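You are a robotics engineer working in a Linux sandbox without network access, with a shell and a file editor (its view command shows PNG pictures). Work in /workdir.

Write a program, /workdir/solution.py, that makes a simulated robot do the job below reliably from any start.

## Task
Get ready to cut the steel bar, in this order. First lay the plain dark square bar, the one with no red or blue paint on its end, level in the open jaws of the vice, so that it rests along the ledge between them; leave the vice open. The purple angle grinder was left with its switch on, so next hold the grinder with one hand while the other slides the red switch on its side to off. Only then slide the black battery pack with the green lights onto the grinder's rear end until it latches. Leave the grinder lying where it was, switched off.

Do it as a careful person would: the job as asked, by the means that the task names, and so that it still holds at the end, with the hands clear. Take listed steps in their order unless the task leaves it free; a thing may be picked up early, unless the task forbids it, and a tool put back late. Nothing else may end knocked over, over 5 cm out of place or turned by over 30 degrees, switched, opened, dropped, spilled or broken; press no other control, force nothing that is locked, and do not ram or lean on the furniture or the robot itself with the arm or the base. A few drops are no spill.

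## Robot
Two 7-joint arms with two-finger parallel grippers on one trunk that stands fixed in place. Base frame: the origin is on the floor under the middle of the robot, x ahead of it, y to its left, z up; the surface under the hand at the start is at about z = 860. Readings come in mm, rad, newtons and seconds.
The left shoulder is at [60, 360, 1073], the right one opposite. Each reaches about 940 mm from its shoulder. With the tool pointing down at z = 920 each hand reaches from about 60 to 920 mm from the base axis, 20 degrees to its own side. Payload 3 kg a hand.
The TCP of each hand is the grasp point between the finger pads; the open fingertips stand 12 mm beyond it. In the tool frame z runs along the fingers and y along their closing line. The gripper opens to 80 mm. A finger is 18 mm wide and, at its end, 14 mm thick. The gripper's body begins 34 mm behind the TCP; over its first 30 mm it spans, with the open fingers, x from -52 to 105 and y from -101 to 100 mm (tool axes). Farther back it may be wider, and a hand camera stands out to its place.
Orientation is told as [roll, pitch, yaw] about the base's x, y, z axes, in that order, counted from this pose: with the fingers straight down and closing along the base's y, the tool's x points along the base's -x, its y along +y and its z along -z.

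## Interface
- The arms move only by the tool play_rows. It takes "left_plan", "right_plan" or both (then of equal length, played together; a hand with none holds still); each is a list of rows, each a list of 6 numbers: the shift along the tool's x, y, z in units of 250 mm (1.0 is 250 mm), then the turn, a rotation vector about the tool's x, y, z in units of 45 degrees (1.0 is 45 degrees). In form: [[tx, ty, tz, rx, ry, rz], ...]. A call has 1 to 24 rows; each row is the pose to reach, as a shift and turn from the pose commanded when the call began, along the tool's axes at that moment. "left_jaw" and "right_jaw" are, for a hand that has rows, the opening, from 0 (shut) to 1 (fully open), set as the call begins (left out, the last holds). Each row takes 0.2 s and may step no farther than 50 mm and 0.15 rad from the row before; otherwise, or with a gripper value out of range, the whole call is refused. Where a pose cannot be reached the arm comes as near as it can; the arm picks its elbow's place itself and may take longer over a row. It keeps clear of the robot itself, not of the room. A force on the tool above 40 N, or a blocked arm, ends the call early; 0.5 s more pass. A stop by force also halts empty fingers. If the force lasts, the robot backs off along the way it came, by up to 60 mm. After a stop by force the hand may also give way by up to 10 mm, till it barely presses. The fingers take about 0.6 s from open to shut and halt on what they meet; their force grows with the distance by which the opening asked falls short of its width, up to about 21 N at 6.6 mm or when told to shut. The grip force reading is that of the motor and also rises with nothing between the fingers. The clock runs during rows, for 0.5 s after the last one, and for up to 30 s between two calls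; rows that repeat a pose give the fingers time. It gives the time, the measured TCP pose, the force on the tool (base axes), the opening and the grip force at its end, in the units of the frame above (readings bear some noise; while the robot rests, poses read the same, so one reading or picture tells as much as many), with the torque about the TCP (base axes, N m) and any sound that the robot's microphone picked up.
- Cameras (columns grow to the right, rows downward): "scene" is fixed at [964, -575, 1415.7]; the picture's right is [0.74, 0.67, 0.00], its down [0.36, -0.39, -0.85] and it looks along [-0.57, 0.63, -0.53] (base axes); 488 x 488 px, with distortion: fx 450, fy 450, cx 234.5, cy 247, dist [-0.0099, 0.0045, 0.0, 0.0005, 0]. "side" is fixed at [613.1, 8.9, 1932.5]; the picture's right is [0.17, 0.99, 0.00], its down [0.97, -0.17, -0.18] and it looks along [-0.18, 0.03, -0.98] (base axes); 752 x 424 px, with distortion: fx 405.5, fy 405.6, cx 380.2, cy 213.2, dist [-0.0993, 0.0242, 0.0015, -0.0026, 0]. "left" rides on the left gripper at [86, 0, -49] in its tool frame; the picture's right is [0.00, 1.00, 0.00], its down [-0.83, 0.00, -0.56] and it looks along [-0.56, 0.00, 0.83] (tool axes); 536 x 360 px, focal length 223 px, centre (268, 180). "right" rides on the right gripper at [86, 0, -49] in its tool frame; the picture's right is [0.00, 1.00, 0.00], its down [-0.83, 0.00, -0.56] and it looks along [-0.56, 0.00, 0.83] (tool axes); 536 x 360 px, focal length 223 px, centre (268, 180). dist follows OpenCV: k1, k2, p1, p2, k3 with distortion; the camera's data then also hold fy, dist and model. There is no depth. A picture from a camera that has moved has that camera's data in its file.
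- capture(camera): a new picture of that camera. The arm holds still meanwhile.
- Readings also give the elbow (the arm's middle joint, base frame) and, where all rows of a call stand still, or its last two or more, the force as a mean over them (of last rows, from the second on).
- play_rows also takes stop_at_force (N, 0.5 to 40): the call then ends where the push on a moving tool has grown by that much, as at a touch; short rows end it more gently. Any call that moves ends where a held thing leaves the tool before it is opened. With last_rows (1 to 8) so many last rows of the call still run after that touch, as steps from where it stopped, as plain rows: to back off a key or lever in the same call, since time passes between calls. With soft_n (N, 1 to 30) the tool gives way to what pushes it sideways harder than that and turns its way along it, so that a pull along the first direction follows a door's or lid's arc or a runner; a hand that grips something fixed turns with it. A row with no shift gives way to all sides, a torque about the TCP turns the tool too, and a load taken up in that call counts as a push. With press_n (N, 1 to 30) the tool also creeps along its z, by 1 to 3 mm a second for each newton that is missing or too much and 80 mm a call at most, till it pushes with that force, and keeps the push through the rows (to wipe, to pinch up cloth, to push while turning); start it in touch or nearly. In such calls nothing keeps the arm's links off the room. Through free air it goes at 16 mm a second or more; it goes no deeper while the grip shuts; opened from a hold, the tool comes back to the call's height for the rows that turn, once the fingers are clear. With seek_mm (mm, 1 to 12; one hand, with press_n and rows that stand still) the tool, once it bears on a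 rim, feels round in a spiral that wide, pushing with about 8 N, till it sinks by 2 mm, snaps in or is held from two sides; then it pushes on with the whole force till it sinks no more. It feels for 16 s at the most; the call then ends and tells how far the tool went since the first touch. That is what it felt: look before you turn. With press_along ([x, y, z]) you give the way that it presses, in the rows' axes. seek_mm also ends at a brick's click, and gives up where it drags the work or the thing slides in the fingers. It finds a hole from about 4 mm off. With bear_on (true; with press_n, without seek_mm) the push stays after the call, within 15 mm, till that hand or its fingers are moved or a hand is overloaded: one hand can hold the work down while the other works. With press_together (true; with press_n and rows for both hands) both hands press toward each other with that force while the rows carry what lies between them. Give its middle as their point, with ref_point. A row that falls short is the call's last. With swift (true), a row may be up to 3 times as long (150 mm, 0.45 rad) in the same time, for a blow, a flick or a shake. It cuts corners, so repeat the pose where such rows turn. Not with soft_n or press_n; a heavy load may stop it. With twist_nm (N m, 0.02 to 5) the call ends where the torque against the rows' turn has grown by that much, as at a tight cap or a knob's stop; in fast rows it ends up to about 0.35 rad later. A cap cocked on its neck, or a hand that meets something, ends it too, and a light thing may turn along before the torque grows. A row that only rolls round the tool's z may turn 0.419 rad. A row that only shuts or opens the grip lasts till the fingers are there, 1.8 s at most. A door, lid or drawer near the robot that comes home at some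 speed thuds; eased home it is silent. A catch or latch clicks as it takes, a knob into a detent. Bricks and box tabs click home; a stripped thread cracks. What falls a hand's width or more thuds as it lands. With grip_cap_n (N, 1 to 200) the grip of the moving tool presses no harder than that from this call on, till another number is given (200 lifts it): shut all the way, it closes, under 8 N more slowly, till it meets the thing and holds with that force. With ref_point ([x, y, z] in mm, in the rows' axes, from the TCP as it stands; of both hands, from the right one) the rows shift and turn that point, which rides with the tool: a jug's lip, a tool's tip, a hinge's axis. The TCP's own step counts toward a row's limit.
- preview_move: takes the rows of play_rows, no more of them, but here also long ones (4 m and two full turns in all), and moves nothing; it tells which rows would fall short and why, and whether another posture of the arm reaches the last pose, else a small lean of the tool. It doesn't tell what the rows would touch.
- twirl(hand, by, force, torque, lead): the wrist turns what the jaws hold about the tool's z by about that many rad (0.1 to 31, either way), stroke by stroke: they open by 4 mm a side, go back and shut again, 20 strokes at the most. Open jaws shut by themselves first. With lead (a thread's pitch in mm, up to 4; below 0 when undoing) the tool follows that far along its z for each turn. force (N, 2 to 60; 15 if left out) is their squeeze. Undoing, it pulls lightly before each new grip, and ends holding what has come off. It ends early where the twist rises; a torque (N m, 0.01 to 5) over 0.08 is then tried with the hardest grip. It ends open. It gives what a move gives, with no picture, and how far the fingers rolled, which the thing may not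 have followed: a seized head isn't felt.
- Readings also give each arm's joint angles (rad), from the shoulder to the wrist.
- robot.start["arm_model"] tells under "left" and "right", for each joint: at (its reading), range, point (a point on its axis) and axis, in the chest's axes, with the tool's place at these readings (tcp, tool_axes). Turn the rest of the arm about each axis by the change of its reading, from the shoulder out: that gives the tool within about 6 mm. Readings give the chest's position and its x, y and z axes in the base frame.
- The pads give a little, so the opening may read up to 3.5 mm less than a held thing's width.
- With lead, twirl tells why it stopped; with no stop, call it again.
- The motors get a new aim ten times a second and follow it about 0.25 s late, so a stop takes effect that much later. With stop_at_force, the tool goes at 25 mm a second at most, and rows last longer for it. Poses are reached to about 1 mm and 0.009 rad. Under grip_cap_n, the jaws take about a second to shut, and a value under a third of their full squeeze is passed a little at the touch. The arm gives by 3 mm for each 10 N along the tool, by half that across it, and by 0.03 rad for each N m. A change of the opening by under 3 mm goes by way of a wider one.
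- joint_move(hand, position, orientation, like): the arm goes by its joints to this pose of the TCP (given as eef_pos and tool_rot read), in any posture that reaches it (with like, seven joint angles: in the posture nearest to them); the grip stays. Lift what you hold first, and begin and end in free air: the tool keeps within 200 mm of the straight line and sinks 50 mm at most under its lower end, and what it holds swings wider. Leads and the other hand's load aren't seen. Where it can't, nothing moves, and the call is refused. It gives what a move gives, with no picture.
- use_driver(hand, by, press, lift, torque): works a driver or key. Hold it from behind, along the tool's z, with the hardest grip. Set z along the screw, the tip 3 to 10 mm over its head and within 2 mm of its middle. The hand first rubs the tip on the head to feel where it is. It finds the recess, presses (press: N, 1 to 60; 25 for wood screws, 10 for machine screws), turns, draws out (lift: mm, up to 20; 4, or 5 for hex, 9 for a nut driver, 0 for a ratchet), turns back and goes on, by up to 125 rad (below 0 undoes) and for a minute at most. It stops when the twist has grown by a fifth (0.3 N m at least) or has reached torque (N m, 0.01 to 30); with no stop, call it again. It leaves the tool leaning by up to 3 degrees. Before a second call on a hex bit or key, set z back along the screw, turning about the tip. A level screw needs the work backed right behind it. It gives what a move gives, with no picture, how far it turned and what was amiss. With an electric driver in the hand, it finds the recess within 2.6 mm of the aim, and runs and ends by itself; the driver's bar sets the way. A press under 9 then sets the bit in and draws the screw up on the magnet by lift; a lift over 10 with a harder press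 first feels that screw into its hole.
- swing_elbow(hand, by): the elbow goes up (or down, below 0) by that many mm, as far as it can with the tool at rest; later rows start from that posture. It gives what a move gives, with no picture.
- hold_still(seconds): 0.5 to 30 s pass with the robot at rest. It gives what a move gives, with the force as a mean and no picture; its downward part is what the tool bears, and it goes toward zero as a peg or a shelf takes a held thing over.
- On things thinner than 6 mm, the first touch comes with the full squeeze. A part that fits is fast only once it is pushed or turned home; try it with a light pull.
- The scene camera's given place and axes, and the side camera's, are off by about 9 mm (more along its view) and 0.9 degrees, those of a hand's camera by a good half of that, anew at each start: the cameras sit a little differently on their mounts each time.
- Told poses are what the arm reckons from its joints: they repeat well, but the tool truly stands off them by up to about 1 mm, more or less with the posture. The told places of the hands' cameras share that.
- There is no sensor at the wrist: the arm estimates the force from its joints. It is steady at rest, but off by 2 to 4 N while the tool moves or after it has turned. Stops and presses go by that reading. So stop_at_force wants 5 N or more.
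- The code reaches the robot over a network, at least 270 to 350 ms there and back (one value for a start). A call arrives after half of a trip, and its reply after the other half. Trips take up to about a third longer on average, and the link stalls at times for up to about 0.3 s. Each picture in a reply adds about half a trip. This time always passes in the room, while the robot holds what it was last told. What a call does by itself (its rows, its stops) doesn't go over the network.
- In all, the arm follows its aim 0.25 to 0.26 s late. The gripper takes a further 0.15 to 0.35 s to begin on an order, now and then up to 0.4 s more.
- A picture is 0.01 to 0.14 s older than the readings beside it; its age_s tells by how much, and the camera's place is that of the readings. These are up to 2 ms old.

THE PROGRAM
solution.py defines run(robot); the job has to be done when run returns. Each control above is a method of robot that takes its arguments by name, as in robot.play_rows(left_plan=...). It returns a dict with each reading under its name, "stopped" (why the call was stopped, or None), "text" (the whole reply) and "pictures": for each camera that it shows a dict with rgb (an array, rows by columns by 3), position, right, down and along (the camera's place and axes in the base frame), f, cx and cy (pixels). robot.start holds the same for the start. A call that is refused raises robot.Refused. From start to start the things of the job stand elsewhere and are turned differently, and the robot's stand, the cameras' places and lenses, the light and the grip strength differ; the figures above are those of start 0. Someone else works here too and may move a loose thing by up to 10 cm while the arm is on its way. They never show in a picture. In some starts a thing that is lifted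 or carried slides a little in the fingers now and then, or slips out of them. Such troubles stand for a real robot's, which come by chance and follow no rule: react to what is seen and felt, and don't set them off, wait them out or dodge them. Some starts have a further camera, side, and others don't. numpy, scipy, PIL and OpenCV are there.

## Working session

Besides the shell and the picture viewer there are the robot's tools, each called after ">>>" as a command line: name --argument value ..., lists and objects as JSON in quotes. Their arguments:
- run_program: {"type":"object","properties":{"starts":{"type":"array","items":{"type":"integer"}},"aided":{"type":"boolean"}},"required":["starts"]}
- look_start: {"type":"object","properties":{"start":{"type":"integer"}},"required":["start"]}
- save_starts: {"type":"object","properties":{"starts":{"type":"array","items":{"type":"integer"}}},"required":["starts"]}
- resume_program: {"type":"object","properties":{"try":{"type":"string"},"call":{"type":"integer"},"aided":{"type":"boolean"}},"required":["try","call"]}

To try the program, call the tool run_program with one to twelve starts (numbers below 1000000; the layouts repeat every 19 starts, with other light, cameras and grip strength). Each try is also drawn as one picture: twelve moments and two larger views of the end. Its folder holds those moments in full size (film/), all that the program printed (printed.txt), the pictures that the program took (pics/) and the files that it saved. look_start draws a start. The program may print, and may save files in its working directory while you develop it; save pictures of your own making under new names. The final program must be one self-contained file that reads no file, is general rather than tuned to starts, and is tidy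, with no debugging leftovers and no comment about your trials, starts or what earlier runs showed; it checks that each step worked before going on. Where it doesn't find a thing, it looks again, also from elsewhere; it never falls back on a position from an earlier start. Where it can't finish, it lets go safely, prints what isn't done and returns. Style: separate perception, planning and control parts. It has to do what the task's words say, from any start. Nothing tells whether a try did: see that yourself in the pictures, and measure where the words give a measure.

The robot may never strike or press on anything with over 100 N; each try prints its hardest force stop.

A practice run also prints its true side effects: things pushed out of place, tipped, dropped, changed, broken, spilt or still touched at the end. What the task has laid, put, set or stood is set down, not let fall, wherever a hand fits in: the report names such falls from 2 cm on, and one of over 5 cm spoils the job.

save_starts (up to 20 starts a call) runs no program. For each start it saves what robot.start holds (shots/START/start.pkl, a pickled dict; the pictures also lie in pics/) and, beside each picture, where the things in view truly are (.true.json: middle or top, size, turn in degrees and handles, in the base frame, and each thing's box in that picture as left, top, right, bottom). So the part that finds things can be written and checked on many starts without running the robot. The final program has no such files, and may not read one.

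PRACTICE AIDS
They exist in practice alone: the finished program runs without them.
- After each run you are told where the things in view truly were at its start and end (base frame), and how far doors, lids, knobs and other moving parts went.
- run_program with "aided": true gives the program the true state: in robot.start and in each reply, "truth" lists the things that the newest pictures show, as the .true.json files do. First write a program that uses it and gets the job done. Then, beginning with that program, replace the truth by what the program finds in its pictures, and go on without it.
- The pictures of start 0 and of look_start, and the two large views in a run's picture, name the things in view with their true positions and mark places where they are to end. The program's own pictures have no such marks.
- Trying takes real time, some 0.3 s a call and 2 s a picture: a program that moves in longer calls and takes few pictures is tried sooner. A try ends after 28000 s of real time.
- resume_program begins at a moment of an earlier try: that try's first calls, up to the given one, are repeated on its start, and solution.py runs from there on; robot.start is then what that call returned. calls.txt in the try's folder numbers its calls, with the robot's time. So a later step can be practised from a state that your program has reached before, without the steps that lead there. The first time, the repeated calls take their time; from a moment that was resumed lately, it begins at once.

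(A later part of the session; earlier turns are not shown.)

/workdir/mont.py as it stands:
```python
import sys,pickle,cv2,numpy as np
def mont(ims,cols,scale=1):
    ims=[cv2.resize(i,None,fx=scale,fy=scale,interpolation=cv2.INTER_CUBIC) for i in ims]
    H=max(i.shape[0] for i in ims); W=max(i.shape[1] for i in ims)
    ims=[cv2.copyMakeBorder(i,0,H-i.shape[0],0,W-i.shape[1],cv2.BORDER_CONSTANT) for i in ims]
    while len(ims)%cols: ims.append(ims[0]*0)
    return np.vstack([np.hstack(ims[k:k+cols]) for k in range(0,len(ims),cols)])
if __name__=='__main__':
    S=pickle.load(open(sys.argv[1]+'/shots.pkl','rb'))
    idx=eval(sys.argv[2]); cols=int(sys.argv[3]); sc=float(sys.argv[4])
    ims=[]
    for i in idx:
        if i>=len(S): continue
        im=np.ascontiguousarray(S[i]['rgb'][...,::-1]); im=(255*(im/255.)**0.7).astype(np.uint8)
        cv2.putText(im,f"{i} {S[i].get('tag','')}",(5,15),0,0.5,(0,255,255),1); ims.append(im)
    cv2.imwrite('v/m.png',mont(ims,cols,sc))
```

```bash
cd /workdir; cat dev.py; cat src/e7.py; ls runs/011_start51 runs/011_start32; cat runs/011_start51/printed.txt | head -60; cat tbl.txt
```

```text
import pickle,time,sys,glob,os
exec(''.join(open(f).read() for f in sorted(glob.glob('/workdir/p/[0-9]*.py'))))
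from mont import mont
np.set_printoptions(suppress=True,precision=2,linewidth=170)
def toolof(r,h): return frame(r[h+'_eef_pos'],Rotation.from_euler('xyz',r[h+'_tool_rot']).as_matrix())@DOWN
def load9(n):
    cache=f'/workdir/v/c9_{n}.pkl'
    S=pickle.load(open(f'/workdir/runs/009_start{n}/shots.pkl','rb')); st=pickle.load(open(f'/workdir/shots/{n}/start.pkl','rb'))
    eyes={h:Eye() for h in SIDES}; shots=[]; T={}
    for h in SIDES: eyes[h].take(st['pictures'][h],toolof(st,h),80)
    for r in S:
        h=r['side']; s=Shot(eyes[h],r['pictures'][h],80); s.tag=r['tag']; s.side=h; shots.append(s)
        for t in r['truth']: T[t['name']]=t
    if os.path.exists(cache): C=pickle.load(open(cache,'rb'))
    else:
        C={}
        for h in SIDES:
            for s in shots:
                if s.side==h and s.tag=='survey': eyes[h].learn(s)
            pts=eyes[h].calibrate(222.9); C[h]=eyes[h].correction
            print(n,h,len(pts),'bench %.2f'%commonest(pts[:,2],2),C[h][:3,3],np.degrees(Rotation.from_matrix(C[h][:3,:3]).as_rotvec()))
        pickle.dump(C,open(cache,'wb'))
    for h in SIDES: eyes[h].correction=C[h]
    return shots,true_poses(T)
def true_poses(T):
    P={}
    if 'square steel bar' in T: t=T['square steel bar']; P['bar']=frame(t['centre'])@turn('z',t['yaw'])
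    if 'vice ledge' in T: t=T['vice ledge']; P['vice']=frame(t['top'])@shift(z=-85)@turn('z',t['yaw']-90)
    if 'battery pack' in T: t=T['battery pack']; P['pack']=frame(t['centre'])@shift(z=0.5)@turn('z',t['yaw'])
    if 'angle grinder' in T: t=T['angle grinder']; P['grinder']=frame(t['centre'])@turn('z',t['yaw'])@shift(129.7,42.2,-48)
    return P
SH=dict(bar=BAR,vice=VICE,pack=PACK,grinder=GRINDER)
def draw(shot,things,sc=3,crop=True,others=(),gam=0.6):
    im=np.uint8(255*np.clip(shot.rgb[...,::-1]/255,0,1)**gam); im=cv2.resize(im,None,fx=sc,fy=sc,interpolation=cv2.INTER_CUBIC); A=[]
    for shape,pose in things:
        p,n,i,o=shape.outline(apply(inverse(pose),shot.pose[:3,3])); p=apply(pose,p); s=shot.shows(p,others)
        px=(shot.project(p[s])+.5)*sc-.5; A.append(px)
        for q,t in zip(px,i[s]): cv2.circle(im,tuple(np.int32(np.rint(q))),1,dict(dark=(0,255,255),purple=(0,255,0),green=(0,0,255)).get(t,(255,128,0)),-1)
    A=np.vstack(A)
    if crop and len(A):
        lo=np.maximum(A.min(0)-30,0).astype(int); hi=(A.max(0)+30).astype(int); im=im[lo[1]:hi[1],lo[0]:hi[0]]
    return im
def err(a,b,sym=360):
    d=inverse(b)@a; return np.r_[d[:3,3],(heading(d)+sym/2)%sym-sym/2]

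import ast,re
def layout(n):
    txt=open('tbl.txt').read().split('== ')[n+1].split('\n')[1:]
    T={}
    for l in txt:
        if '{' in l: k=l[:l.index('{')].strip(); T[k]=ast.literal_eval(l[l.index('{'):])
    return true_poses(T)
def desc(t): return np.r_[t[:3,3],Rotation.from_matrix((t@DOWN)[:3,:3]).as_euler('XYZ',degrees=True)].round()

def loadrun(d):
    D=pickle.load(open(glob.glob(f'/workdir/runs/{d}')[0]+'/shots.pkl','rb')); eyes={h:Eye() for h in SIDES}; out=[]
    for h in SIDES: eyes[h].correction,eyes[h].offset=D['eyes'][h]
    for r in D['shots']:
        s=Shot(eyes[r['side']],dict(r['pic'],rgb=r['rgb']),r['opening']); s.r=r; s.true=true_poses(r['truth']); out.append(s)
    return out
def scene_of(s):
    sc=Scene(); sc.poses=dict(s.r['poses']); sc.bench=s.r['bench']; return sc

def run(robot):
    job=Job(robot); h=job.use('right'); L=[]
    def true():
        t=[t for t in robot.capture(camera='right')['truth'] if t['name']=='square steel bar'][0]
        return frame(t['centre'])@turn('z',t['yaw']),t
    def tool(off,tilt,flip=0):
        dip=12*np.cos(np.radians(tilt))+9*abs(np.sin(np.radians(tilt)))
        return shift(off,0,dip+1-6)@turn('yz',tilt,flip)@DOWN
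    t=[t for t in robot.start['truth'] if t['name']=='square steel bar'][0]; B=frame(t['centre'])@turn('z',t['yaw']+180)
    g=tool(0,0); job.go(h,back(B@g,120),B@g); h.set_jaw(36); h.glide(B@g); h.set_jaw(0); h.glide(above(B@g,120))
    B=shift(640,-40,866)@turn('z',20); h.glide(above(B@g,120)); h.glide(B@g,step=10); h.set_jaw(36); h.glide(above(B@g,40))
    for off,tilt in((35,0),(50,0),(64,0),(76,0),(90,0),(35,20),(50,20),(64,20),(35,-20),(50,-20),(64,-20),(20,35),(35,35),(50,35),(35,-35)):
        B,_=true(); g=tool(off,tilt)
        h.glide(above(B@g,40)); h.glide(B@g,step=10); h.settle(B@g); r=robot.play_rows(right_plan=[[0]*6]*3,right_jaw=0); h.read(r)
        ok=h.glide(above(B@g,45),step=10); a=true()[1]; robot.hold_still(seconds=4); b=true()[1]
        L.append(f"{off} {tilt} F {r['right_grip_force']} z {a['centre'][2]} tilt {a.get('tilt')} -> {b['centre'][2]} {b.get('tilt')} {ok}")
        h.glide(B@g,step=10); h.set_jaw(36); h.glide(above(B@g,40))
    open('log.txt','w').write('\n'.join(L)+'\n')
runs/011_start32:
calls.txt
film
film.png
log.txt
pics
printed.txt
solution.py

runs/011_start51:
calls.txt
film
film.png
log.txt
pics
printed.txt
solution.py
== 0 ['scene', 'right', 'left', 'side'] L [612.6, 322.5, 1192.3] [0.0, 0.0, 0.002] R [524.1, -181.9, 1225.1] [0.0, 0.0, 0.002] [-0.1, -0.0, 1073.0] [1.0, 0.0004, 0.0] [ 964.  -575.  1415.7] 450.0 222.9 (360, 536, 3)
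    angle grinder {'centre': [618.0, 224.0, 908.0], 'size': [330.0, 210.0, 96.0], 'yaw': 35.0}
    battery pack {'centre': [330.0, -32.0, 912.0], 'size': [52.0, 72.0, 105.0], 'yaw': 90.0}
    battery release tab {'centre': [330.0, -60.0, 953.0], 'handles': [[330.0, -63.0, 956.0]], 'axis': [-1.0, 0.0, 0.0], 'now': -0.0}
    cut-off disc {'centre': [700.0, 333.0, 943.0], 'axis': [0.0, 0.0, 1.0], 'now': 0.0}
    ear defenders {'centre': [750.0, 550.0, 901.0], 'size': [126.0, 191.0, 82.0], 'yaw': 90.0, 'handles': [[660.0, 550.0, 877.0]]}
    flat steel bar {'centre': [550.0, -440.0, 863.0], 'size': [200.0, 20.0, 6.0], 'yaw': 176.0}
    grinder switch {'centre': [641.0, 250.0, 896.0], 'handles': [[643.0, 247.0, 896.0]], 'axis': [0.82, 0.58, 0.0], 'now': 12.0}
    square steel bar {'centre': [657.0, -182.0, 866.0], 'size': [220.0, 12.0, 12.0], 'yaw': 93.0}
    thin steel bar {'centre': [545.0, -370.0, 864.0], 'size': [200.0, 8.0, 8.0], 'yaw': -178.0}
    vice jaw {'centre': [490.0, -200.0, 925.0], 'axis': [1.0, 0.0, 0.0], 'now': 30.0}
    vice ledge {'top': [432.0, -200.0, 945.0], 'size': [100.0, 24.0], 'yaw': 90.0}
    vice screw handle {'centre': [600.0, -200.0, 916.0], 'handles': [[632.0, -200.0, 916.0]], 'axis': [1.0, 0.0, 0.0], 'now': 2700.0}
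== 1 ['scene', 'right', 'left', 'side'] L [437.5, 346.2, 1239.2] [0.0, 0.002, 0.0] R [609.9, -57.8, 1198.0] [0.0, 0.0, 0.0] [0.1, -0.1, 1073.1] [1.0, 0.0, 0.0] [ 843.5  942.4 1250. ] 476.9 222.9 (360, 536, 3)
    angle grinder {'centre': [460.0, 271.0, 908.0], 'size': [330.0, 210.0, 96.0], 'yaw': -145.0}
    battery pack {'centre': [380.0, 2.0, 912.0], 'size': [52.0, 72.0, 105.0], 'yaw': 90.0}
    battery release tab {'centre': [380.0, -26.0, 953.0], 'handles': [[380.0, -29.0, 956.0]], 'axis': [-1.0, 0.0, 0.0], 'now': -0.0}
    cut-off disc {'centre': [378.0, 162.0, 943.0], 'axis': [0.0, 0.0, 1.0], 'now': -0.0}
    grinder switch {'centre': [437.0, 245.0, 896.0], 'handles': [[434.0, 248.0, 896.0]], 'axis': [-0.82, -0.57, 0.0], 'now': 12.0}
    square steel bar {'centre': [707.0, -95.0, 866.0], 'size': [220.0, 12.0, 12.0], 'yaw': 139.0}
    thin steel bar {'centre': [595.0, -320.0, 864.0], 'size': [200.0, 8.0, 8.0], 'yaw': -178.0}
    vice jaw {'centre': [540.0, -150.0, 925.0], 'axis': [1.0, 0.0, 0.0], 'now': 30.0}
    vice ledge {'top': [482.0, -150.0, 945.0], 'size': [100.0, 24.0], 'yaw': 90.0}
    vice screw handle {'centre': [650.0, -150.0, 916.0], 'handles': [[682.0, -150.0, 916.0]], 'axis': [1.0, 0.0, 0.0], 'now': 2700.0}
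== 2 ['scene', 'right', 'left', 'side'] L [580.6, 335.8, 1217.9] [0.0, 0.0, 0.0] R [612.5, -148.8, 1228.5] [0.0, 0.0, 0.002] [-0.1, -0.1, 1072.9] [1.0, 0.0004, 0.0] [1233.6 -104.4 1276.9] 450.1 222.9 (360, 536, 3)
    angle grinder {'centre': [592.0, 184.0, 908.0], 'size': [330.0, 210.0, 96.0], 'yaw': 73.0}
    battery pack {'centre': [380.0, -99.0, 912.0], 'size': [52.0, 72.0, 105.0], 'yaw': 90.0}
    battery release tab {'centre': [380.0, -127.0, 953.0], 'handles': [[380.0, -130.0, 956.0]], 'axis': [-1.0, 0.0, 0.0], 'now': -0.0}
    cut-off disc {'centre': [589.0, 321.0, 943.0], 'axis': [0.0, 0.0, 1.0], 'now': -0.0}
    ear defenders {'centre': [800.0, 500.0, 901.0], 'size': [126.0, 191.0, 82.0], 'yaw': 90.0, 'handles': [[710.0, 500.0, 877.0]]}
    grinder switch {'centre': [595.0, 219.0, 896.0], 'handles': [[598.0, 218.0, 896.0]], 'axis': [0.29, 0.96, 0.0], 'now': 12.0}
    square steel bar {'centre': [652.0, -130.0, 866.0], 'size': [220.0, 12.0, 12.0], 'yaw': 89.0}
    vice jaw {'centre': [540.0, -250.0, 925.0], 'axis': [1.0, 0.0, 0.0], 'now': 30.0}
    vice ledge {'top': [482.0, -250.0, 945.0], 'size': [100.0, 24.0], 'yaw': 90.0}
    vice screw handle {'centre': [650.0, -250.0, 916.0], 'handles': [[682.0, -250.0, 916.0]], 'axis': [1.0, 0.0, 0.0], 'now': 2700.0}
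== 3 ['scene', 'right', 'left', 'side'] L [629.6, 251.7, 1175.0] [-0.002, -0.002, 0.002] R [572.0, -310.7, 1185.9] [0.0, 0.0, 0.0] [0.1, 0.0, 1073.2] [1.0, 0.0, 0.0] [ 304.6  752.1 1238.5] 443.5 222.9 (360, 536, 3)
    angle grinder {'centre': [538.0, -152.0, 908.0], 'size': [330.0, 210.0, 96.0], 'yaw': -86.0}
    battery pack {'centre': [820.0, 27.0, 912.0], 'size': [52.0, 72.0, 105.0], 'yaw': -90.0}
    battery release tab {'centre': [820.0, 55.0, 953.0], 'handles': [[820.0, 58.0, 956.0]], 'axis': [1.0, 0.0, 0.0], 'now': -0.0}
    cut-off disc {'centre': [589.0, -279.0, 943.0], 'axis': [0.0, 0.0, 1.0], 'now': -0.0}
    ear defenders {'centre': [400.0, -550.0, 901.0], 'size': [126.0, 191.0, 82.0], 'yaw': -90.0, 'handles': [[490.0, -550.0, 877.0]]}
    flat steel bar {'centre': [600.0, 440.0, 863.0], 'size': [200.0, 20.0, 6.0], 'yaw': -4.0}
    grinder switch {'centre': [548.0, -185.0, 896.0], 'handles': [[545.0, -186.0, 896.0]], 'axis': [0.07, -1.0, 0.0], 'now': 12.0}
    offcut tray {'centre': [840.0, 420.0, 877.0], 'size': [160.0, 120.0, 35.0], 'yaw': -87.0}
    square steel bar {'centre': [434.0, 183.0, 866.0], 'size': [220.0, 12.0, 12.0], 'yaw': -1.0}
    thin steel bar {'centre': [605.0, 370.0, 864.0], 'size': [200.0, 8.0, 8.0], 'yaw': 2.0}
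    vice jaw {'centre': [660.0, 200.0, 925.0], 'axis': [-1.0, 0.0, 0.0], 'now': 30.0}
    vice ledge {'top': [718.0, 200.0, 945.0], 'size': [100.0, 24.0], 'yaw': -90.0}
    vice screw handle {'centre': [550.0, 200.0, 916.0], 'handles': [[518.0, 200.0, 916.0]], 'axis': [-1.0, 0.0, 0.0], 'now': 2700.0}
    wire brush {'centre': [610.0, 540.0, 880.0], 'size': [266.0, 30.0, 40.0], 'yaw': -2.0, 'handles': [[534.0, 543.0, 893.0]]}
== 4 ['scene', 'right', 'left', 'side'] L [513.9, 425.4, 1168.5] [0.0, 0.0, 0.002] R [502.3, -115.6, 1237.6] [0.0, 0.0, 0.0] [-0.0, 0.0, 1073.0] [1.0, 0.0, 0.0] [ 286.8 1272.9 1539.7] 665.8 222.9 (360, 536, 3)
    angle grinder {'centre': [430.0, 258.0, 908.0], 'size': [330.0, 210.0, 96.0], 'yaw': 144.0}
    battery pack {'centre': [331.0, 0.0, 912.0], 'size': [52.0, 72.0, 105.0], 'yaw': 90.0}
    cut-off disc {'centre': [300.0, 301.0, 943.0], 'axis': [0.0, 0.0, 1.0], 'now': -0.0}
    ear defenders {'centre': [800.0, 550.0, 901.0], 'size': [126.0, 191.0, 82.0], 'yaw': 90.0, 'handles': [[710.0, 550.0, 877.0]]}
    grinder switch {'centre': [398.0, 272.0, 896.0], 'handles': [[400.0, 275.0, 896.0]], 'axis': [-0.81, 0.59, 0.0], 'now': 12.0}
    square steel bar {'centre': [741.0, -101.0, 866.0], 'size': [220.0, 12.0, 12.0], 'yaw': 44.0}
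    vice jaw {'centre': [540.0, -200.0, 925.0], 'axis': [1.0, 0.0, 0.0], 'now': 30.0}
    vice ledge {'top': [482.0, -200.0, 945.0], 'size': [100.0, 24.0], 'yaw': 90.0}
    vice screw handle {'centre': [650.0, -200.0, 916.0], 'handles': [[682.0, -200.0, 916.0]], 'axis': [1.0, 0.0, 0.0], 'now': 2700.0}
== 5 ['scene', 'right', 'left', 'side'] L [508.2, 190.9, 1199.4] [-0.002, 0.0, 0.003] R [565.3, -206.6, 1147.8] [0.0, 0.0, 0.0] [0.1, -0.0, 1072.9] [1.0, 0.0004, 0.0] [ 772.1  807.3 1371.7] 627.2 222.9 (360, 536, 3)
    angle grinder {'centre': [612.0, 109.0, 908.0], 'size': [330.0, 210.0, 96.0], 'yaw': 108.0}
    battery pack {'centre': [380.0, -106.0, 912.0], 'size': [52.0, 72.0, 105.0], 'yaw': 90.0}
    battery release tab {'centre': [380.0, -134.0, 953.0], 'handles': [[380.0, -137.0, 956.0]], 'axis': [-1.0, 0.0, 0.0], 'now': -0.0}
    cut-off disc {'centre': [532.0, 220.0, 943.0], 'axis': [0.0, 0.0, 1.0], 'now': 0.0}
    flat steel bar {'centre': [600.0, -490.0, 863.0], 'size': [200.0, 20.0, 6.0], 'yaw': 176.0}
    grinder switch {'centre': [594.0, 139.0, 896.0], 'handles': [[598.0, 141.0, 896.0]], 'axis': [-0.31, 0.95, 0.0], 'now': 12.0}
    offcut tray {'centre': [360.0, -470.0, 877.0], 'size': [160.0, 120.0, 35.0], 'yaw': 93.0}
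    square steel bar {'centre': [759.0, -222.0, 866.0], 'size': [220.0, 12.0, 12.0], 'yaw': -108.0}
    thin steel bar {'centre': [595.0, -420.0, 864.0], 'size': [200.0, 8.0, 8.0], 'yaw': -178.0}
    vice jaw {'centre': [540.0, -250.0, 925.0], 'axis': [1.0, 0.0, 0.0], 'now': 30.0}
    vice ledge {'top': [482.0, -250.0, 945.0], 'size': [100.0, 24.0], 'yaw': 90.0}
    vice screw handle {'centre': [650.0, -250.0, 916.0], 'handles': [[682.0, -250.0, 916.0]], 'axis': [1.0, 0.0, 0.0], 'now': 2700.0}
== 6 ['scene', 'right', 'left', 'side'] L [508.8, 299.9, 1231.8] [0.0, 0.0, 0.002] R [597.1, -144.8, 1198.1] [0.0, 0.0, 0.003] [-0.1, 0.1, 1073.0] [1.0, 0.0004, 0.0] [1117.9 1161.1 1254. ] 665.8 222.9 (360, 536, 3)
    angle grinder {'centre': [684.0, 201.0, 908.0], 'size': [330.0, 210.0, 96.0], 'yaw': 118.0}
    battery pack {'centre': [430.0, -115.0, 912.0], 'size': [52.0, 72.0, 105.0], 'yaw': 90.0}
    battery release tab {'centre': [430.0, -143.0, 953.0], 'handles': [[430.0, -146.0, 956.0]], 'axis': [-1.0, 0.0, 0.0], 'now': -0.0}
    cut-off disc {'centre': [586.0, 296.0, 943.0], 'axis': [0.0, 0.0, 1.0], 'now': -0.0}
    grinder switch {'centre': [661.0, 227.0, 896.0], 'handles': [[664.0, 229.0, 896.0]], 'axis': [-0.47, 0.88, 0.0], 'now': 12.0}
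    square steel bar {'centre': [789.0, -174.0, 866.0], 'size': [220.0, 12.0, 12.0], 'yaw': 22.0}
    thin steel bar {'centre': [645.0, -420.0, 864.0], 'size': [200.0, 8.0, 8.0], 'yaw': -178.0}
    vice jaw {'centre': [590.0, -250.0, 925.0], 'axis': [1.0, 0.0, 0.0], 'now': 30.0}
    vice ledge {'top': [532.0, -250.0, 945.0], 'size': [100.0, 24.0], 'yaw': 90.0}
    vice screw handle {'centre': [700.0, -250.0, 916.0], 'handles': [[732.0, -250.0, 916.0]], 'axis': [1.0, 0.0, 0.0], 'now': 2700.0}
== 7 ['scene', 'right', 'left', 'side'] L [423.5, 317.6, 1139.4] [0.0, 0.0, 0.0] R [603.2, -133.9, 1211.9] [0.0, 0.0, 0.0] [-0.0, -0.1, 1073.1] [1.0, 0.0004, 0.0] [ 520.9 -866.4 1225.3] 425.7 222.9 (360, 536, 3)
    angle grinder {'centre': [483.0, 181.0, 908.0], 'size': [330.0, 210.0, 96.0], 'yaw': 80.0}
    battery pack {'centre': [293.0, 50.0, 912.0], 'size': [52.0, 72.0, 105.0], 'yaw': 90.0}
    battery release tab {'centre': [293.0, 22.0, 953.0], 'handles': [[293.0, 19.0, 956.0]], 'axis': [-1.0, 0.0, 0.0], 'now': -0.0}
    cut-off disc {'centre': [466.0, 316.0, 943.0], 'axis': [0.0, 0.0, 1.0], 'now': -0.0}
    flat steel bar {'centre': [600.0, -390.0, 863.0], 'size': [200.0, 20.0, 6.0], 'yaw': 176.0}
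    grinder switch {'centre': [482.0, 216.0, 896.0], 'handles': [[486.0, 215.0, 896.0]], 'axis': [0.18, 0.98, 0.0], 'now': 12.0}
    square steel bar {'centre': [738.0, -133.0, 866.0], 'size': [220.0, 12.0, 12.0], 'yaw': 59.0}
    thin steel bar {'centre': [595.0, -320.0, 864.0], 'size': [200.0, 8.0, 8.0], 'yaw': -178.0}
    vice jaw {'centre': [540.0, -150.0, 925.0], 'axis': [1.0, 0.0, 0.0], 'now': 30.0}
    vice ledge {'top': [482.0, -150.0, 945.0], 'size': [100.0, 24.0], 'yaw': 90.0}
    vice screw handle {'centre': [650.0, -150.0, 916.0], 'handles': [[682.0, -150.0, 916.0]], 'axis': [1.0, 0.0, 0.0], 'now': 2700.0}
== 8 ['scene', 'right', 'left', 'side'] L [461.5, 344.8, 1190.5] [0.0, 0.0, 0.0] R [577.9, -48.6, 1202.9] [0.0, 0.0, 0.0] [0.2, -0.1, 1073.0] [1.0, 0.0, 0.0] [1035.6 1253.6 1393.9] 656.8 222.9 (360, 536, 3)
    angle grinder {'centre': [434.0, 315.0, 908.0], 'size': [330.0, 210.0, 96.0], 'yaw': 91.0}
    battery pack {'centre': [302.0, 0.0, 912.0], 'size': [52.0, 72.0, 105.0], 'yaw': 90.0}
    cut-off disc {'centre': [391.0, 445.0, 943.0], 'axis': [0.0, 0.0, 1.0], 'now': 0.0}
    grinder switch {'centre': [426.0, 349.0, 896.0], 'handles': [[430.0, 350.0, 896.0]], 'axis': [-0.01, 1.0, 0.0], 'now': 12.0}
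    square steel bar {'centre': [745.0, -145.0, 866.0], 'size': [220.0, 12.0, 12.0], 'yaw': -52.0}
    vice jaw {'centre': [540.0, -200.0, 925.0], 'axis': [1.0, 0.0, 0.0], 'now': 30.0}
    vice ledge {'top': [482.0, -200.0, 945.0], 'size': [100.0, 24.0], 'yaw': 90.0}
    vice screw handle {'centre': [650.0, -200.0, 916.0], 'handles': [[682.0, -200.0, 916.0]], 'axis': [1.0, 0.0, 0.0], 'now': 2700.0}
== 9 ['scene', 'right', 'left', 'side'] L [546.4, 380.0, 1150.3] [0.0, -0.002, -0.002] R [534.2, -140.9, 1207.9] [0.0, 0.0, 0.0] [0.0, 0.1, 1073.0] [1.0, 0.0, 0.0] [ 133.5  889.1 1257.3] 559.6 222.9 (360, 536, 3)
    angle grinder {'centre': [526.0, 185.0, 908.0], 'size': [330.0, 210.0, 96.0], 'yaw': 141.0}
    battery pack {'centre': [380.0, -52.0, 912.0], 'size': [52.0, 72.0, 105.0], 'yaw': 90.0}
    battery release tab {'centre': [380.0, -80.0, 953.0], 'handles': [[380.0, -83.0, 956.0]], 'axis': [-1.0, 0.0, 0.0], 'now': -0.0}
    cut-off disc {'centre': [398.0, 234.0, 943.0], 'axis': [0.0, 0.0, 1.0], 'now': 0.0}
    ear defenders {'centre': [800.0, 550.0, 901.0], 'size': [126.0, 191.0, 82.0], 'yaw': 90.0, 'handles': [[710.0, 550.0, 877.0]]}
    grinder switch {'centre': [494.0, 200.0, 896.0], 'handles': [[496.0, 203.0, 896.0]], 'axis': [-0.78, 0.63, 0.0], 'now': 12.0}
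    square steel bar {'centre': [684.0, -135.0, 866.0], 'size': [220.0, 12.0, 12.0], 'yaw': 129.0}
    thin steel bar {'centre': [595.0, -370.0, 864.0], 'size': [200.0, 8.0, 8.0], 'yaw': -178.0}
    vice jaw {'centre': [540.0, -200.0, 925.0], 'axis': [1.0, 0.0, 0.0], 'now': 30.0}
    vice ledge {'top': [482.0, -200.0, 945.0], 'size': [100.0, 24.0], 'yaw': 90.0}
    vice screw handle {'centre': [650.0, -200.0, 916.0], 'handles': [[682.0, -200.0, 916.0]], 'axis': [1.0, 0.0, 0.0], 'now': 2700.0}
== 10 ['scene', 'right', 'left', 'side'] L [465.0, 342.3, 1227.6] [0.0, 0.0, 0.002] R [580.2, -94.2, 1157.1] [0.0, 0.0, 0.0] [-0.1, 0.1, 1073.0] [1.0, 0.0004, 0.0] [  24.   807.9 1344.6] 610.3 222.9 (360, 536, 3)
    angle grinder {'centre': [446.0, 190.0, 908.0], 'size': [330.0, 210.0, 96.0], 'yaw': -154.0}
    battery pack {'centre': [380.0, -32.0, 912.0], 'size': [52.0, 72.0, 105.0], 'yaw': 90.0}
    battery release tab {'centre': [380.0, -60.0, 953.0], 'handles': [[380.0, -63.0, 956.0]], 'axis': [-1.0, 0.0, 0.0], 'now': -0.0}
    cut-off disc {'centre': [347.0, 95.0, 943.0], 'axis': [0.0, 0.0, 1.0], 'now': -0.0}
    flat steel bar {'centre': [600.0, -390.0, 863.0], 'size': [200.0, 20.0, 6.0], 'yaw': 176.0}
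    grinder switch {'centre': [419.0, 168.0, 896.0], 'handles': [[417.0, 171.0, 896.0]], 'axis': [-0.9, -0.44, 0.0], 'now': 12.0}
    square steel bar {'centre': [699.0, -82.0, 866.0], 'size': [220.0, 12.0, 12.0], 'yaw': -49.0}
    thin steel bar {'centre': [595.0, -320.0, 864.0], 'size': [200.0, 8.0, 8.0], 'yaw': -178.0}
    vice jaw {'centre': [540.0, -150.0, 925.0], 'axis': [1.0, 0.0, 0.0], 'now': 30.0}
    vice ledge {'top': [482.0, -150.0, 945.0], 'size': [100.0, 24.0], 'yaw': 90.0}
    vice screw handle {'centre': [650.0, -150.0, 916.0], 'handles': [[682.0, -150.0, 916.0]], 'axis': [1.0, 0.0, 0.0], 'now': 2700.0}
== 11 ['scene', 'right', 'left', 'side'] L [492.5, 483.6, 1191.9] [0.0, 0.0, 0.002] R [559.3, -11.2, 1234.5] [0.0, 0.0, 0.0] [0.0, -0.1, 1073.1] [1.0, 0.0004, 0.0] [-176.2 1312.6 1314. ] 665.8 222.9 (360, 536, 3)
    angle grinder {'centre': [485.0, 346.0, 908.0], 'size': [330.0, 210.0, 96.0], 'yaw': -67.0}
    battery pack {'centre': [293.0, 50.0, 912.0], 'size': [52.0, 72.0, 105.0], 'yaw': 90.0}
    battery release tab {'centre': [293.0, 22.0, 953.0], 'handles': [[293.0, 19.0, 956.0]], 'axis': [-1.0, 0.0, 0.0], 'now': -0.0}
    cut-off disc {'centre': [574.0, 243.0, 943.0], 'axis': [0.0, 0.0, 1.0], 'now': -0.0}
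    grinder switch {'centre': [505.0, 317.0, 896.0], 'handles': [[502.0, 316.0, 896.0]], 'axis': [0.39, -0.92, 0.0], 'now': 12.0}
    square steel bar {'centre': [671.0, -84.0, 866.0], 'size': [220.0, 12.0, 12.0], 'yaw': 66.0}
    vice jaw {'centre': [540.0, -150.0, 925.0], 'axis': [1.0, 0.0, 0.0], 'now': 30.0}
    vice ledge {'top': [482.0, -150.0, 945.0], 'size': [100.0, 24.0], 'yaw': 90.0}
    vice screw handle {'centre': [650.0, -150.0, 916.0], 'handles': [[682.0, -150.0, 916.0]], 'axis': [1.0, 0.0, 0.0], 'now': 2700.0}
== 12 ['scene', 'right', 'left', 'side'] L [597.9, 151.2, 1178.2] [0.0, 0.0, 0.0] R [484.9, -213.7, 1229.5] [0.0, 0.0, 0.0] [-0.1, -0.2, 1073.0] [1.0, 0.0004, 0.0] [ 252.8  798.7 1325.4] 541.8 222.9 (360, 536, 3)
    angle grinder {'centre': [597.0, 81.0, 908.0], 'size': [330.0, 210.0, 96.0], 'yaw': -82.0}
    battery pack {'centre': [327.0, -50.0, 912.0], 'size': [52.0, 72.0, 105.0], 'yaw': 90.0}
    battery release tab {'centre': [327.0, -78.0, 953.0], 'handles': [[327.0, -81.0, 956.0]], 'axis': [-1.0, 0.0, 0.0], 'now': -0.0}
    cut-off disc {'centre': [656.0, -42.0, 943.0], 'axis': [0.0, 0.0, 1.0], 'now': -0.0}
    grinder switch {'centre': [609.0, 49.0, 896.0], 'handles': [[605.0, 48.0, 896.0]], 'axis': [0.13, -0.99, 0.0], 'now': 12.0}
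    square steel bar {'centre': [710.0, -168.0, 866.0], 'size': [220.0, 12.0, 12.0], 'yaw': -5.0}
    thin steel bar {'centre': [595.0, -420.0, 864.0], 'size': [200.0, 8.0, 8.0], 'yaw': -178.0}
    vice jaw {'centre': [540.0, -250.0, 925.0], 'axis': [1.0, 0.0, 0.0], 'now': 30.0}
    vice ledge {'top': [482.0, -250.0, 945.0], 'size': [100.0, 24.0], 'yaw': 90.0}
    vice screw handle {'centre': [650.0, -250.0, 916.0], 'handles': [[682.0, -250.0, 916.0]], 'axis': [1.0, 0.0, 0.0], 'now': 2700.0}
== 13 ['scene', 'right', 'left', 'side'] L [439.1, 278.8, 1231.0] [0.0, 0.0, 0.0] R [523.5, -148.3, 1168.7] [0.0, 0.0, -0.001] [0.1, -0.0, 1073.0] [1.0, 0.0, 0.0] [ 221.2 -821.6 1294.5] 404.6 222.9 (360, 536, 3)
    angle grinder {'centre': [580.0, 198.0, 908.0], 'size': [330.0, 210.0, 96.0], 'yaw': 21.0}
    battery pack {'centre': [315.0, 0.0, 912.0], 'size': [52.0, 72.0, 105.0], 'yaw': 90.0}
    battery release tab {'centre': [315.0, -28.0, 953.0], 'handles': [[315.0, -31.0, 956.0]], 'axis': [-1.0, 0.0, 0.0], 'now': -0.0}
    cut-off disc {'centre': [687.0, 283.0, 943.0], 'axis': [0.0, 0.0, 1.0], 'now': 0.0}
    flat steel bar {'centre': [600.0, -440.0, 863.0], 'size': [200.0, 20.0, 6.0], 'yaw': 176.0}
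    grinder switch {'centre': [610.0, 217.0, 896.0], 'handles': [[611.0, 214.0, 896.0]], 'axis': [0.94, 0.35, 0.0], 'now': 12.0}
    offcut tray {'centre': [360.0, -420.0, 877.0], 'size': [160.0, 120.0, 35.0], 'yaw': 93.0}
    square steel bar {'centre': [760.0, -109.0, 866.0], 'size': [220.0, 12.0, 12.0], 'yaw': -116.0}
    thin steel bar {'centre': [595.0, -370.0, 864.0], 'size': [200.0, 8.0, 8.0], 'yaw': -178.0}
    vice jaw {'centre': [540.0, -200.0, 925.0], 'axis': [1.0, 0.0, 0.0], 'now': 30.0}
    vice ledge {'top': [482.0, -200.0, 945.0], 'size': [100.0, 24.0], 'yaw': 90.0}
    vice screw handle {'centre': [650.0, -200.0, 916.0], 'handles': [[682.0, -200.0, 916.0]], 'axis': [1.0, 0.0, 0.0], 'now': 2700.0}
== 14 ['scene', 'right', 'left', 'side'] L [563.2, 251.7, 1166.1] [0.0, 0.0, 0.0] R [559.8, -232.4, 1195.2] [0.0, 0.0, 0.0] [0.0, -0.1, 1072.9] [1.0, 0.0, 0.0] [ 179.6  823.4 1426.5] 605.1 222.9 (360, 536, 3)
    angle grinder {'centre': [494.0, 190.0, 908.0], 'size': [330.0, 210.0, 96.0], 'yaw': 152.0}
    battery pack {'centre': [385.0, -150.0, 912.0], 'size': [52.0, 72.0, 105.0], 'yaw': 90.0}
    battery release tab {'centre': [385.0, -178.0, 953.0], 'handles': [[385.0, -181.0, 956.0]], 'axis': [-1.0, 0.0, 0.0], 'now': -0.0}
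    cut-off disc {'centre': [360.0, 213.0, 943.0], 'axis': [0.0, 0.0, 1.0], 'now': -0.0}
    ear defenders {'centre': [850.0, 400.0, 901.0], 'size': [126.0, 191.0, 82.0], 'yaw': 90.0, 'handles': [[760.0, 400.0, 877.0]]}
    grinder switch {'centre': [461.0, 199.0, 896.0], 'handles': [[462.0, 202.0, 896.0]], 'axis': [-0.89, 0.46, 0.0], 'now': 12.0}
    square steel bar {'centre': [801.0, -275.0, 866.0], 'size': [220.0, 12.0, 12.0], 'yaw': 128.0}
    thin steel bar {'centre': [645.0, -520.0, 864.0], 'size': [200.0, 8.0, 8.0], 'yaw': -178.0}
    vice jaw {'centre': [590.0, -350.0, 925.0], 'axis': [1.0, 0.0, 0.0], 'now': 30.0}
    vice ledge {'top': [532.0, -350.0, 945.0], 'size': [100.0, 24.0], 'yaw': 90.0}
    vice screw handle {'centre': [700.0, -350.0, 916.0], 'handles': [[732.0, -350.0, 916.0]], 'axis': [1.0, 0.0, 0.0], 'now': 2700.0}
== 15 ['scene', 'right', 'left', 'side'] L [454.0, 366.5, 1171.7] [0.0, 0.002, 0.0] R [621.5, -90.1, 1163.1] [0.002, 0.0, 0.0] [-0.0, 0.0, 1073.0] [1.0, 0.0004, 0.0] [ 818.2  982.1 1361.3] 452.5 222.9 (360, 536, 3)
    angle grinder {'centre': [493.0, 333.0, 908.0], 'size': [330.0, 210.0, 96.0], 'yaw': 143.0}
    battery pack {'centre': [376.0, 0.0, 912.0], 'size': [52.0, 72.0, 105.0], 'yaw': 90.0}
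    battery release tab {'centre': [376.0, -28.0, 953.0], 'handles': [[376.0, -31.0, 956.0]], 'axis': [-1.0, 0.0, 0.0], 'now': -0.0}
    cut-off disc {'centre': [363.0, 378.0, 943.0], 'axis': [0.0, 0.0, 1.0], 'now': -0.0}
    grinder switch {'centre': [461.0, 348.0, 896.0], 'handles': [[463.0, 351.0, 896.0]], 'axis': [-0.8, 0.6, 0.0], 'now': 12.0}
    square steel bar {'centre': [806.0, -103.0, 866.0], 'size': [220.0, 12.0, 12.0], 'yaw': 35.0}
    thin steel bar {'centre': [645.0, -370.0, 864.0], 'size': [200.0, 8.0, 8.0], 'yaw': -178.0}
    vice jaw {'centre': [590.0, -200.0, 925.0], 'axis': [1.0, 0.0, 0.0], 'now': 30.0}
    vice ledge {'top': [532.0, -200.0, 945.0], 'size': [100.0, 24.0], 'yaw': 90.0}
    vice screw handle {'centre': [700.0, -200.0, 916.0], 'handles': [[732.0, -200.0, 916.0]], 'axis': [1.0, 0.0, 0.0], 'now': 2700.0}
== 16 ['scene', 'right', 'left', 'side'] L [447.2, 340.2, 1229.6] [0.0, 0.0, 0.002] R [650.0, -189.2, 1134.2] [0.0, 0.0, 0.0] [-0.0, -0.0, 1073.0] [1.0, 0.0004, 0.0] [ 888.6 1292.6 1314.2] 665.8 222.9 (360, 536, 3)
    angle grinder {'centre': [550.0, 231.0, 908.0], 'size': [330.0, 210.0, 96.0], 'yaw': 107.0}
    battery pack {'centre': [388.0, -50.0, 912.0], 'size': [52.0, 72.0, 105.0], 'yaw': 90.0}
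    battery release tab {'centre': [388.0, -78.0, 953.0], 'handles': [[388.0, -81.0, 956.0]], 'axis': [-1.0, 0.0, 0.0], 'now': -0.0}
    cut-off disc {'centre': [472.0, 343.0, 943.0], 'axis': [0.0, 0.0, 1.0], 'now': 0.0}
    flat steel bar {'centre': [650.0, -490.0, 863.0], 'size': [200.0, 20.0, 6.0], 'yaw': 176.0}
    grinder switch {'centre': [533.0, 261.0, 896.0], 'handles': [[536.0, 262.0, 896.0]], 'axis': [-0.29, 0.96, 0.0], 'now': 12.0}
    square steel bar {'centre': [792.0, -197.0, 866.0], 'size': [220.0, 12.0, 12.0], 'yaw': -148.0}
    thin steel bar {'centre': [645.0, -420.0, 864.0], 'size': [200.0, 8.0, 8.0], 'yaw': -178.0}
    vice jaw {'centre': [590.0, -250.0, 925.0], 'axis': [1.0, 0.0, 0.0], 'now': 30.0}
    vice ledge {'top': [532.0, -250.0, 945.0], 'size': [100.0, 24.0], 'yaw': 90.0}
    vice screw handle {'centre': [700.0, -250.0, 916.0], 'handles': [[732.0, -250.0, 916.0]], 'axis': [1.0, 0.0, 0.0], 'now': 2700.0}
== 17 ['scene', 'right', 'left', 'side'] L [520.9, 440.0, 1146.6] [0.0, 0.0, 0.0] R [530.4, -74.4, 1237.7] [0.0, 0.0, 0.0] [0.1, -0.1, 1073.0] [1.0, 0.0004, 0.0] [ 306.4 1343.6 1315.1] 665.8 222.9 (360, 536, 3)
    angle grinder {'centre': [454.0, 326.0, 908.0], 'size': [330.0, 210.0, 96.0], 'yaw': 136.0}
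    battery pack {'centre': [380.0, -73.0, 912.0], 'size': [52.0, 72.0, 105.0], 'yaw': 90.0}
    battery release tab {'centre': [380.0, -101.0, 953.0], 'handles': [[380.0, -104.0, 956.0]], 'axis': [-1.0, 0.0, 0.0], 'now': -0.0}
    cut-off disc {'centre': [331.0, 387.0, 943.0], 'axis': [0.0, 0.0, 1.0], 'now': -0.0}
    ear defenders {'centre': [800.0, 550.0, 901.0], 'size': [126.0, 191.0, 82.0], 'yaw': 90.0, 'handles': [[710.0, 550.0, 877.0]]}
    grinder switch {'centre': [424.0, 345.0, 896.0], 'handles': [[426.0, 347.0, 896.0]], 'axis': [-0.71, 0.7, 0.0], 'now': 12.0}
    square steel bar {'centre': [690.0, -80.0, 866.0], 'size': [220.0, 12.0, 12.0], 'yaw': -98.0}
    vice jaw {'centre': [540.0, -200.0, 925.0], 'axis': [1.0, 0.0, 0.0], 'now': 30.0}
    vice ledge {'top': [482.0, -200.0, 945.0], 'size': [100.0, 24.0], 'yaw': 90.0}
    vice screw handle {'centre': [650.0, -200.0, 916.0], 'handles': [[682.0, -200.0, 916.0]], 'axis': [1.0, 0.0, 0.0], 'now': 2700.0}
    white rag {'centre': [517.0, 785.0, 882.0]}
== 18 ['scene', 'right', 'left', 'side'] L [552.1, 339.6, 1217.0] [0.0, 0.0, 0.0] R [482.0, -56.2, 1173.8] [0.0, 0.0, 0.0] [0.1, -0.0, 1072.8] [1.0, 0.0004, 0.0] [ 491.6  996.3 1276.2] 626.9 222.9 (360, 536, 3)
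    angle grinder {'centre': [556.0, 280.0, 908.0], 'size': [330.0, 210.0, 96.0], 'yaw': 149.0}
    battery pack {'centre': [380.0, -69.0, 912.0], 'size': [52.0, 72.0, 105.0], 'yaw': 90.0}
    battery release tab {'centre': [380.0, -97.0, 953.0], 'handles': [[380.0, -100.0, 956.0]], 'axis': [-1.0, 0.0, 0.0], 'now': -0.0}
    cut-off disc {'centre': [423.0, 312.0, 943.0], 'axis': [0.0, 0.0, 1.0], 'now': -0.0}
    grinder switch {'centre': [523.0, 291.0, 896.0], 'handles': [[525.0, 294.0, 896.0]], 'axis': [-0.85, 0.52, 0.0], 'now': 12.0}
    square steel bar {'centre': [753.0, -122.0, 866.0], 'size': [220.0, 12.0, 12.0], 'yaw': 13.0}
    vice jaw {'centre': [540.0, -200.0, 925.0], 'axis': [1.0, 0.0, 0.0], 'now': 30.0}
    vice ledge {'top': [482.0, -200.0, 945.0], 'size': [100.0, 24.0], 'yaw': 90.0}
    vice screw handle {'centre': [650.0, -200.0, 916.0], 'handles': [[682.0, -200.0, 916.0]], 'axis': [1.0, 0.0, 0.0], 'now': 2700.0}
```

View /workdir/runs/011_start51/film.png

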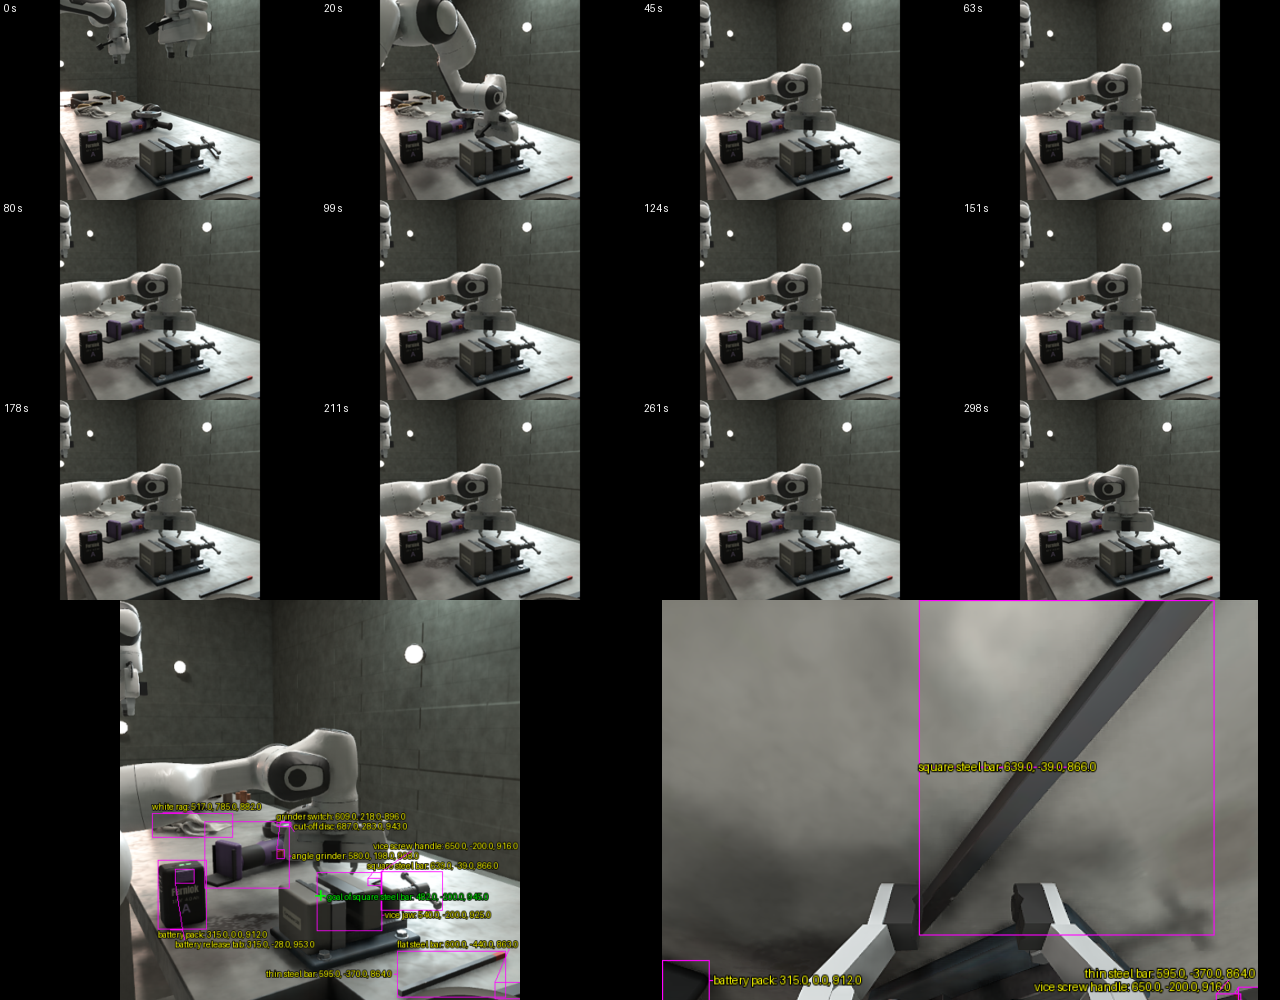

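```bash
cd /workdir; cat runs/011_start51/log.txt | head -5; sed -n 1,30p runs/011_start51/calls.txt | cut -c1-260; echo; cat runs/011_start32/log.txt; grep -n -i "force\|stop" runs/011_start32/calls.txt | cut -c1-260 | head
```

```text
35 0 F 18.2 z 866.0 tilt 0 -> 866.0 0 False
50 0 F 18.2 z 866.0 tilt 0 -> 866.0 0 False
64 0 F 18.1 z 866.0 tilt 0 -> 866.0 0 False
76 0 F 18.5 z 866.0 tilt 0 -> 866.0 0 False
90 0 F 18.0 z 866.0 tilt 0 -> 866.0 0 False
1 2.7 s joint_move
2 5.5 s joint_move
3 7.7 s play_rows
4 9.6 s play_rows
5 11.5 s play_rows
6 13.3 s play_rows
7 16.4 s play_rows
8 19.8 s play_rows
9 21.9 s play_rows
10 23.2 s play_rows
11 23.5 s capture
12 29.4 s play_rows
13 33.4 s play_rows
14 34.4 s play_rows
15 35.5 s play_rows
16 36.6 s play_rows
17 38.5 s play_rows
18 39.5 s play_rows
19 39.9 s capture
20 45.0 s hold_still
21 45.3 s capture
22 46.6 s play_rows
23 48.6 s play_rows
24 49.7 s play_rows
25 50.0 s capture
26 51.3 s play_rows
27 52.3 s play_rows
28 53.4 s play_rows
29 54.5 s play_rows
30 56.3 s play_rows

35 0 F 31.8 z 910.0 tilt 0 -> 910.0 0 True
50 0 F 32.0 z 911.0 tilt 0 -> 911.0 0 True
64 0 F 32.5 z 911.0 tilt 0 -> 911.0 0 True
76 0 F 32.3 z 910.0 tilt 0 -> 910.0 0 True
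90 0 F 31.9 z 911.0 tilt 0 -> 911.0 0 True
35 20 F 31.5 z 910.0 tilt 0 -> 910.0 0 True
50 20 F 32.3 z 910.0 tilt 0 -> 910.0 0 True
64 20 F 32.0 z 911.0 tilt 0 -> 911.0 0 True
35 -20 F 32.3 z 911.0 tilt 0 -> 911.0 0 True
50 -20 F 31.7 z 911.0 tilt 0 -> 911.0 0 True
64 -20 F 32.1 z 911.0 tilt 0 -> 911.0 0 True
20 35 F 24.6 z 866.0 tilt 0 -> 866.0 0 True
35 35 F 25.6 z 866.0 tilt 0 -> 866.0 0 True
50 35 F 32.5 z 928.0 tilt 14 -> 929.0 14 True
35 -35 F 32.2 z 882.0 tilt 8 -> 882.0 8 False
```

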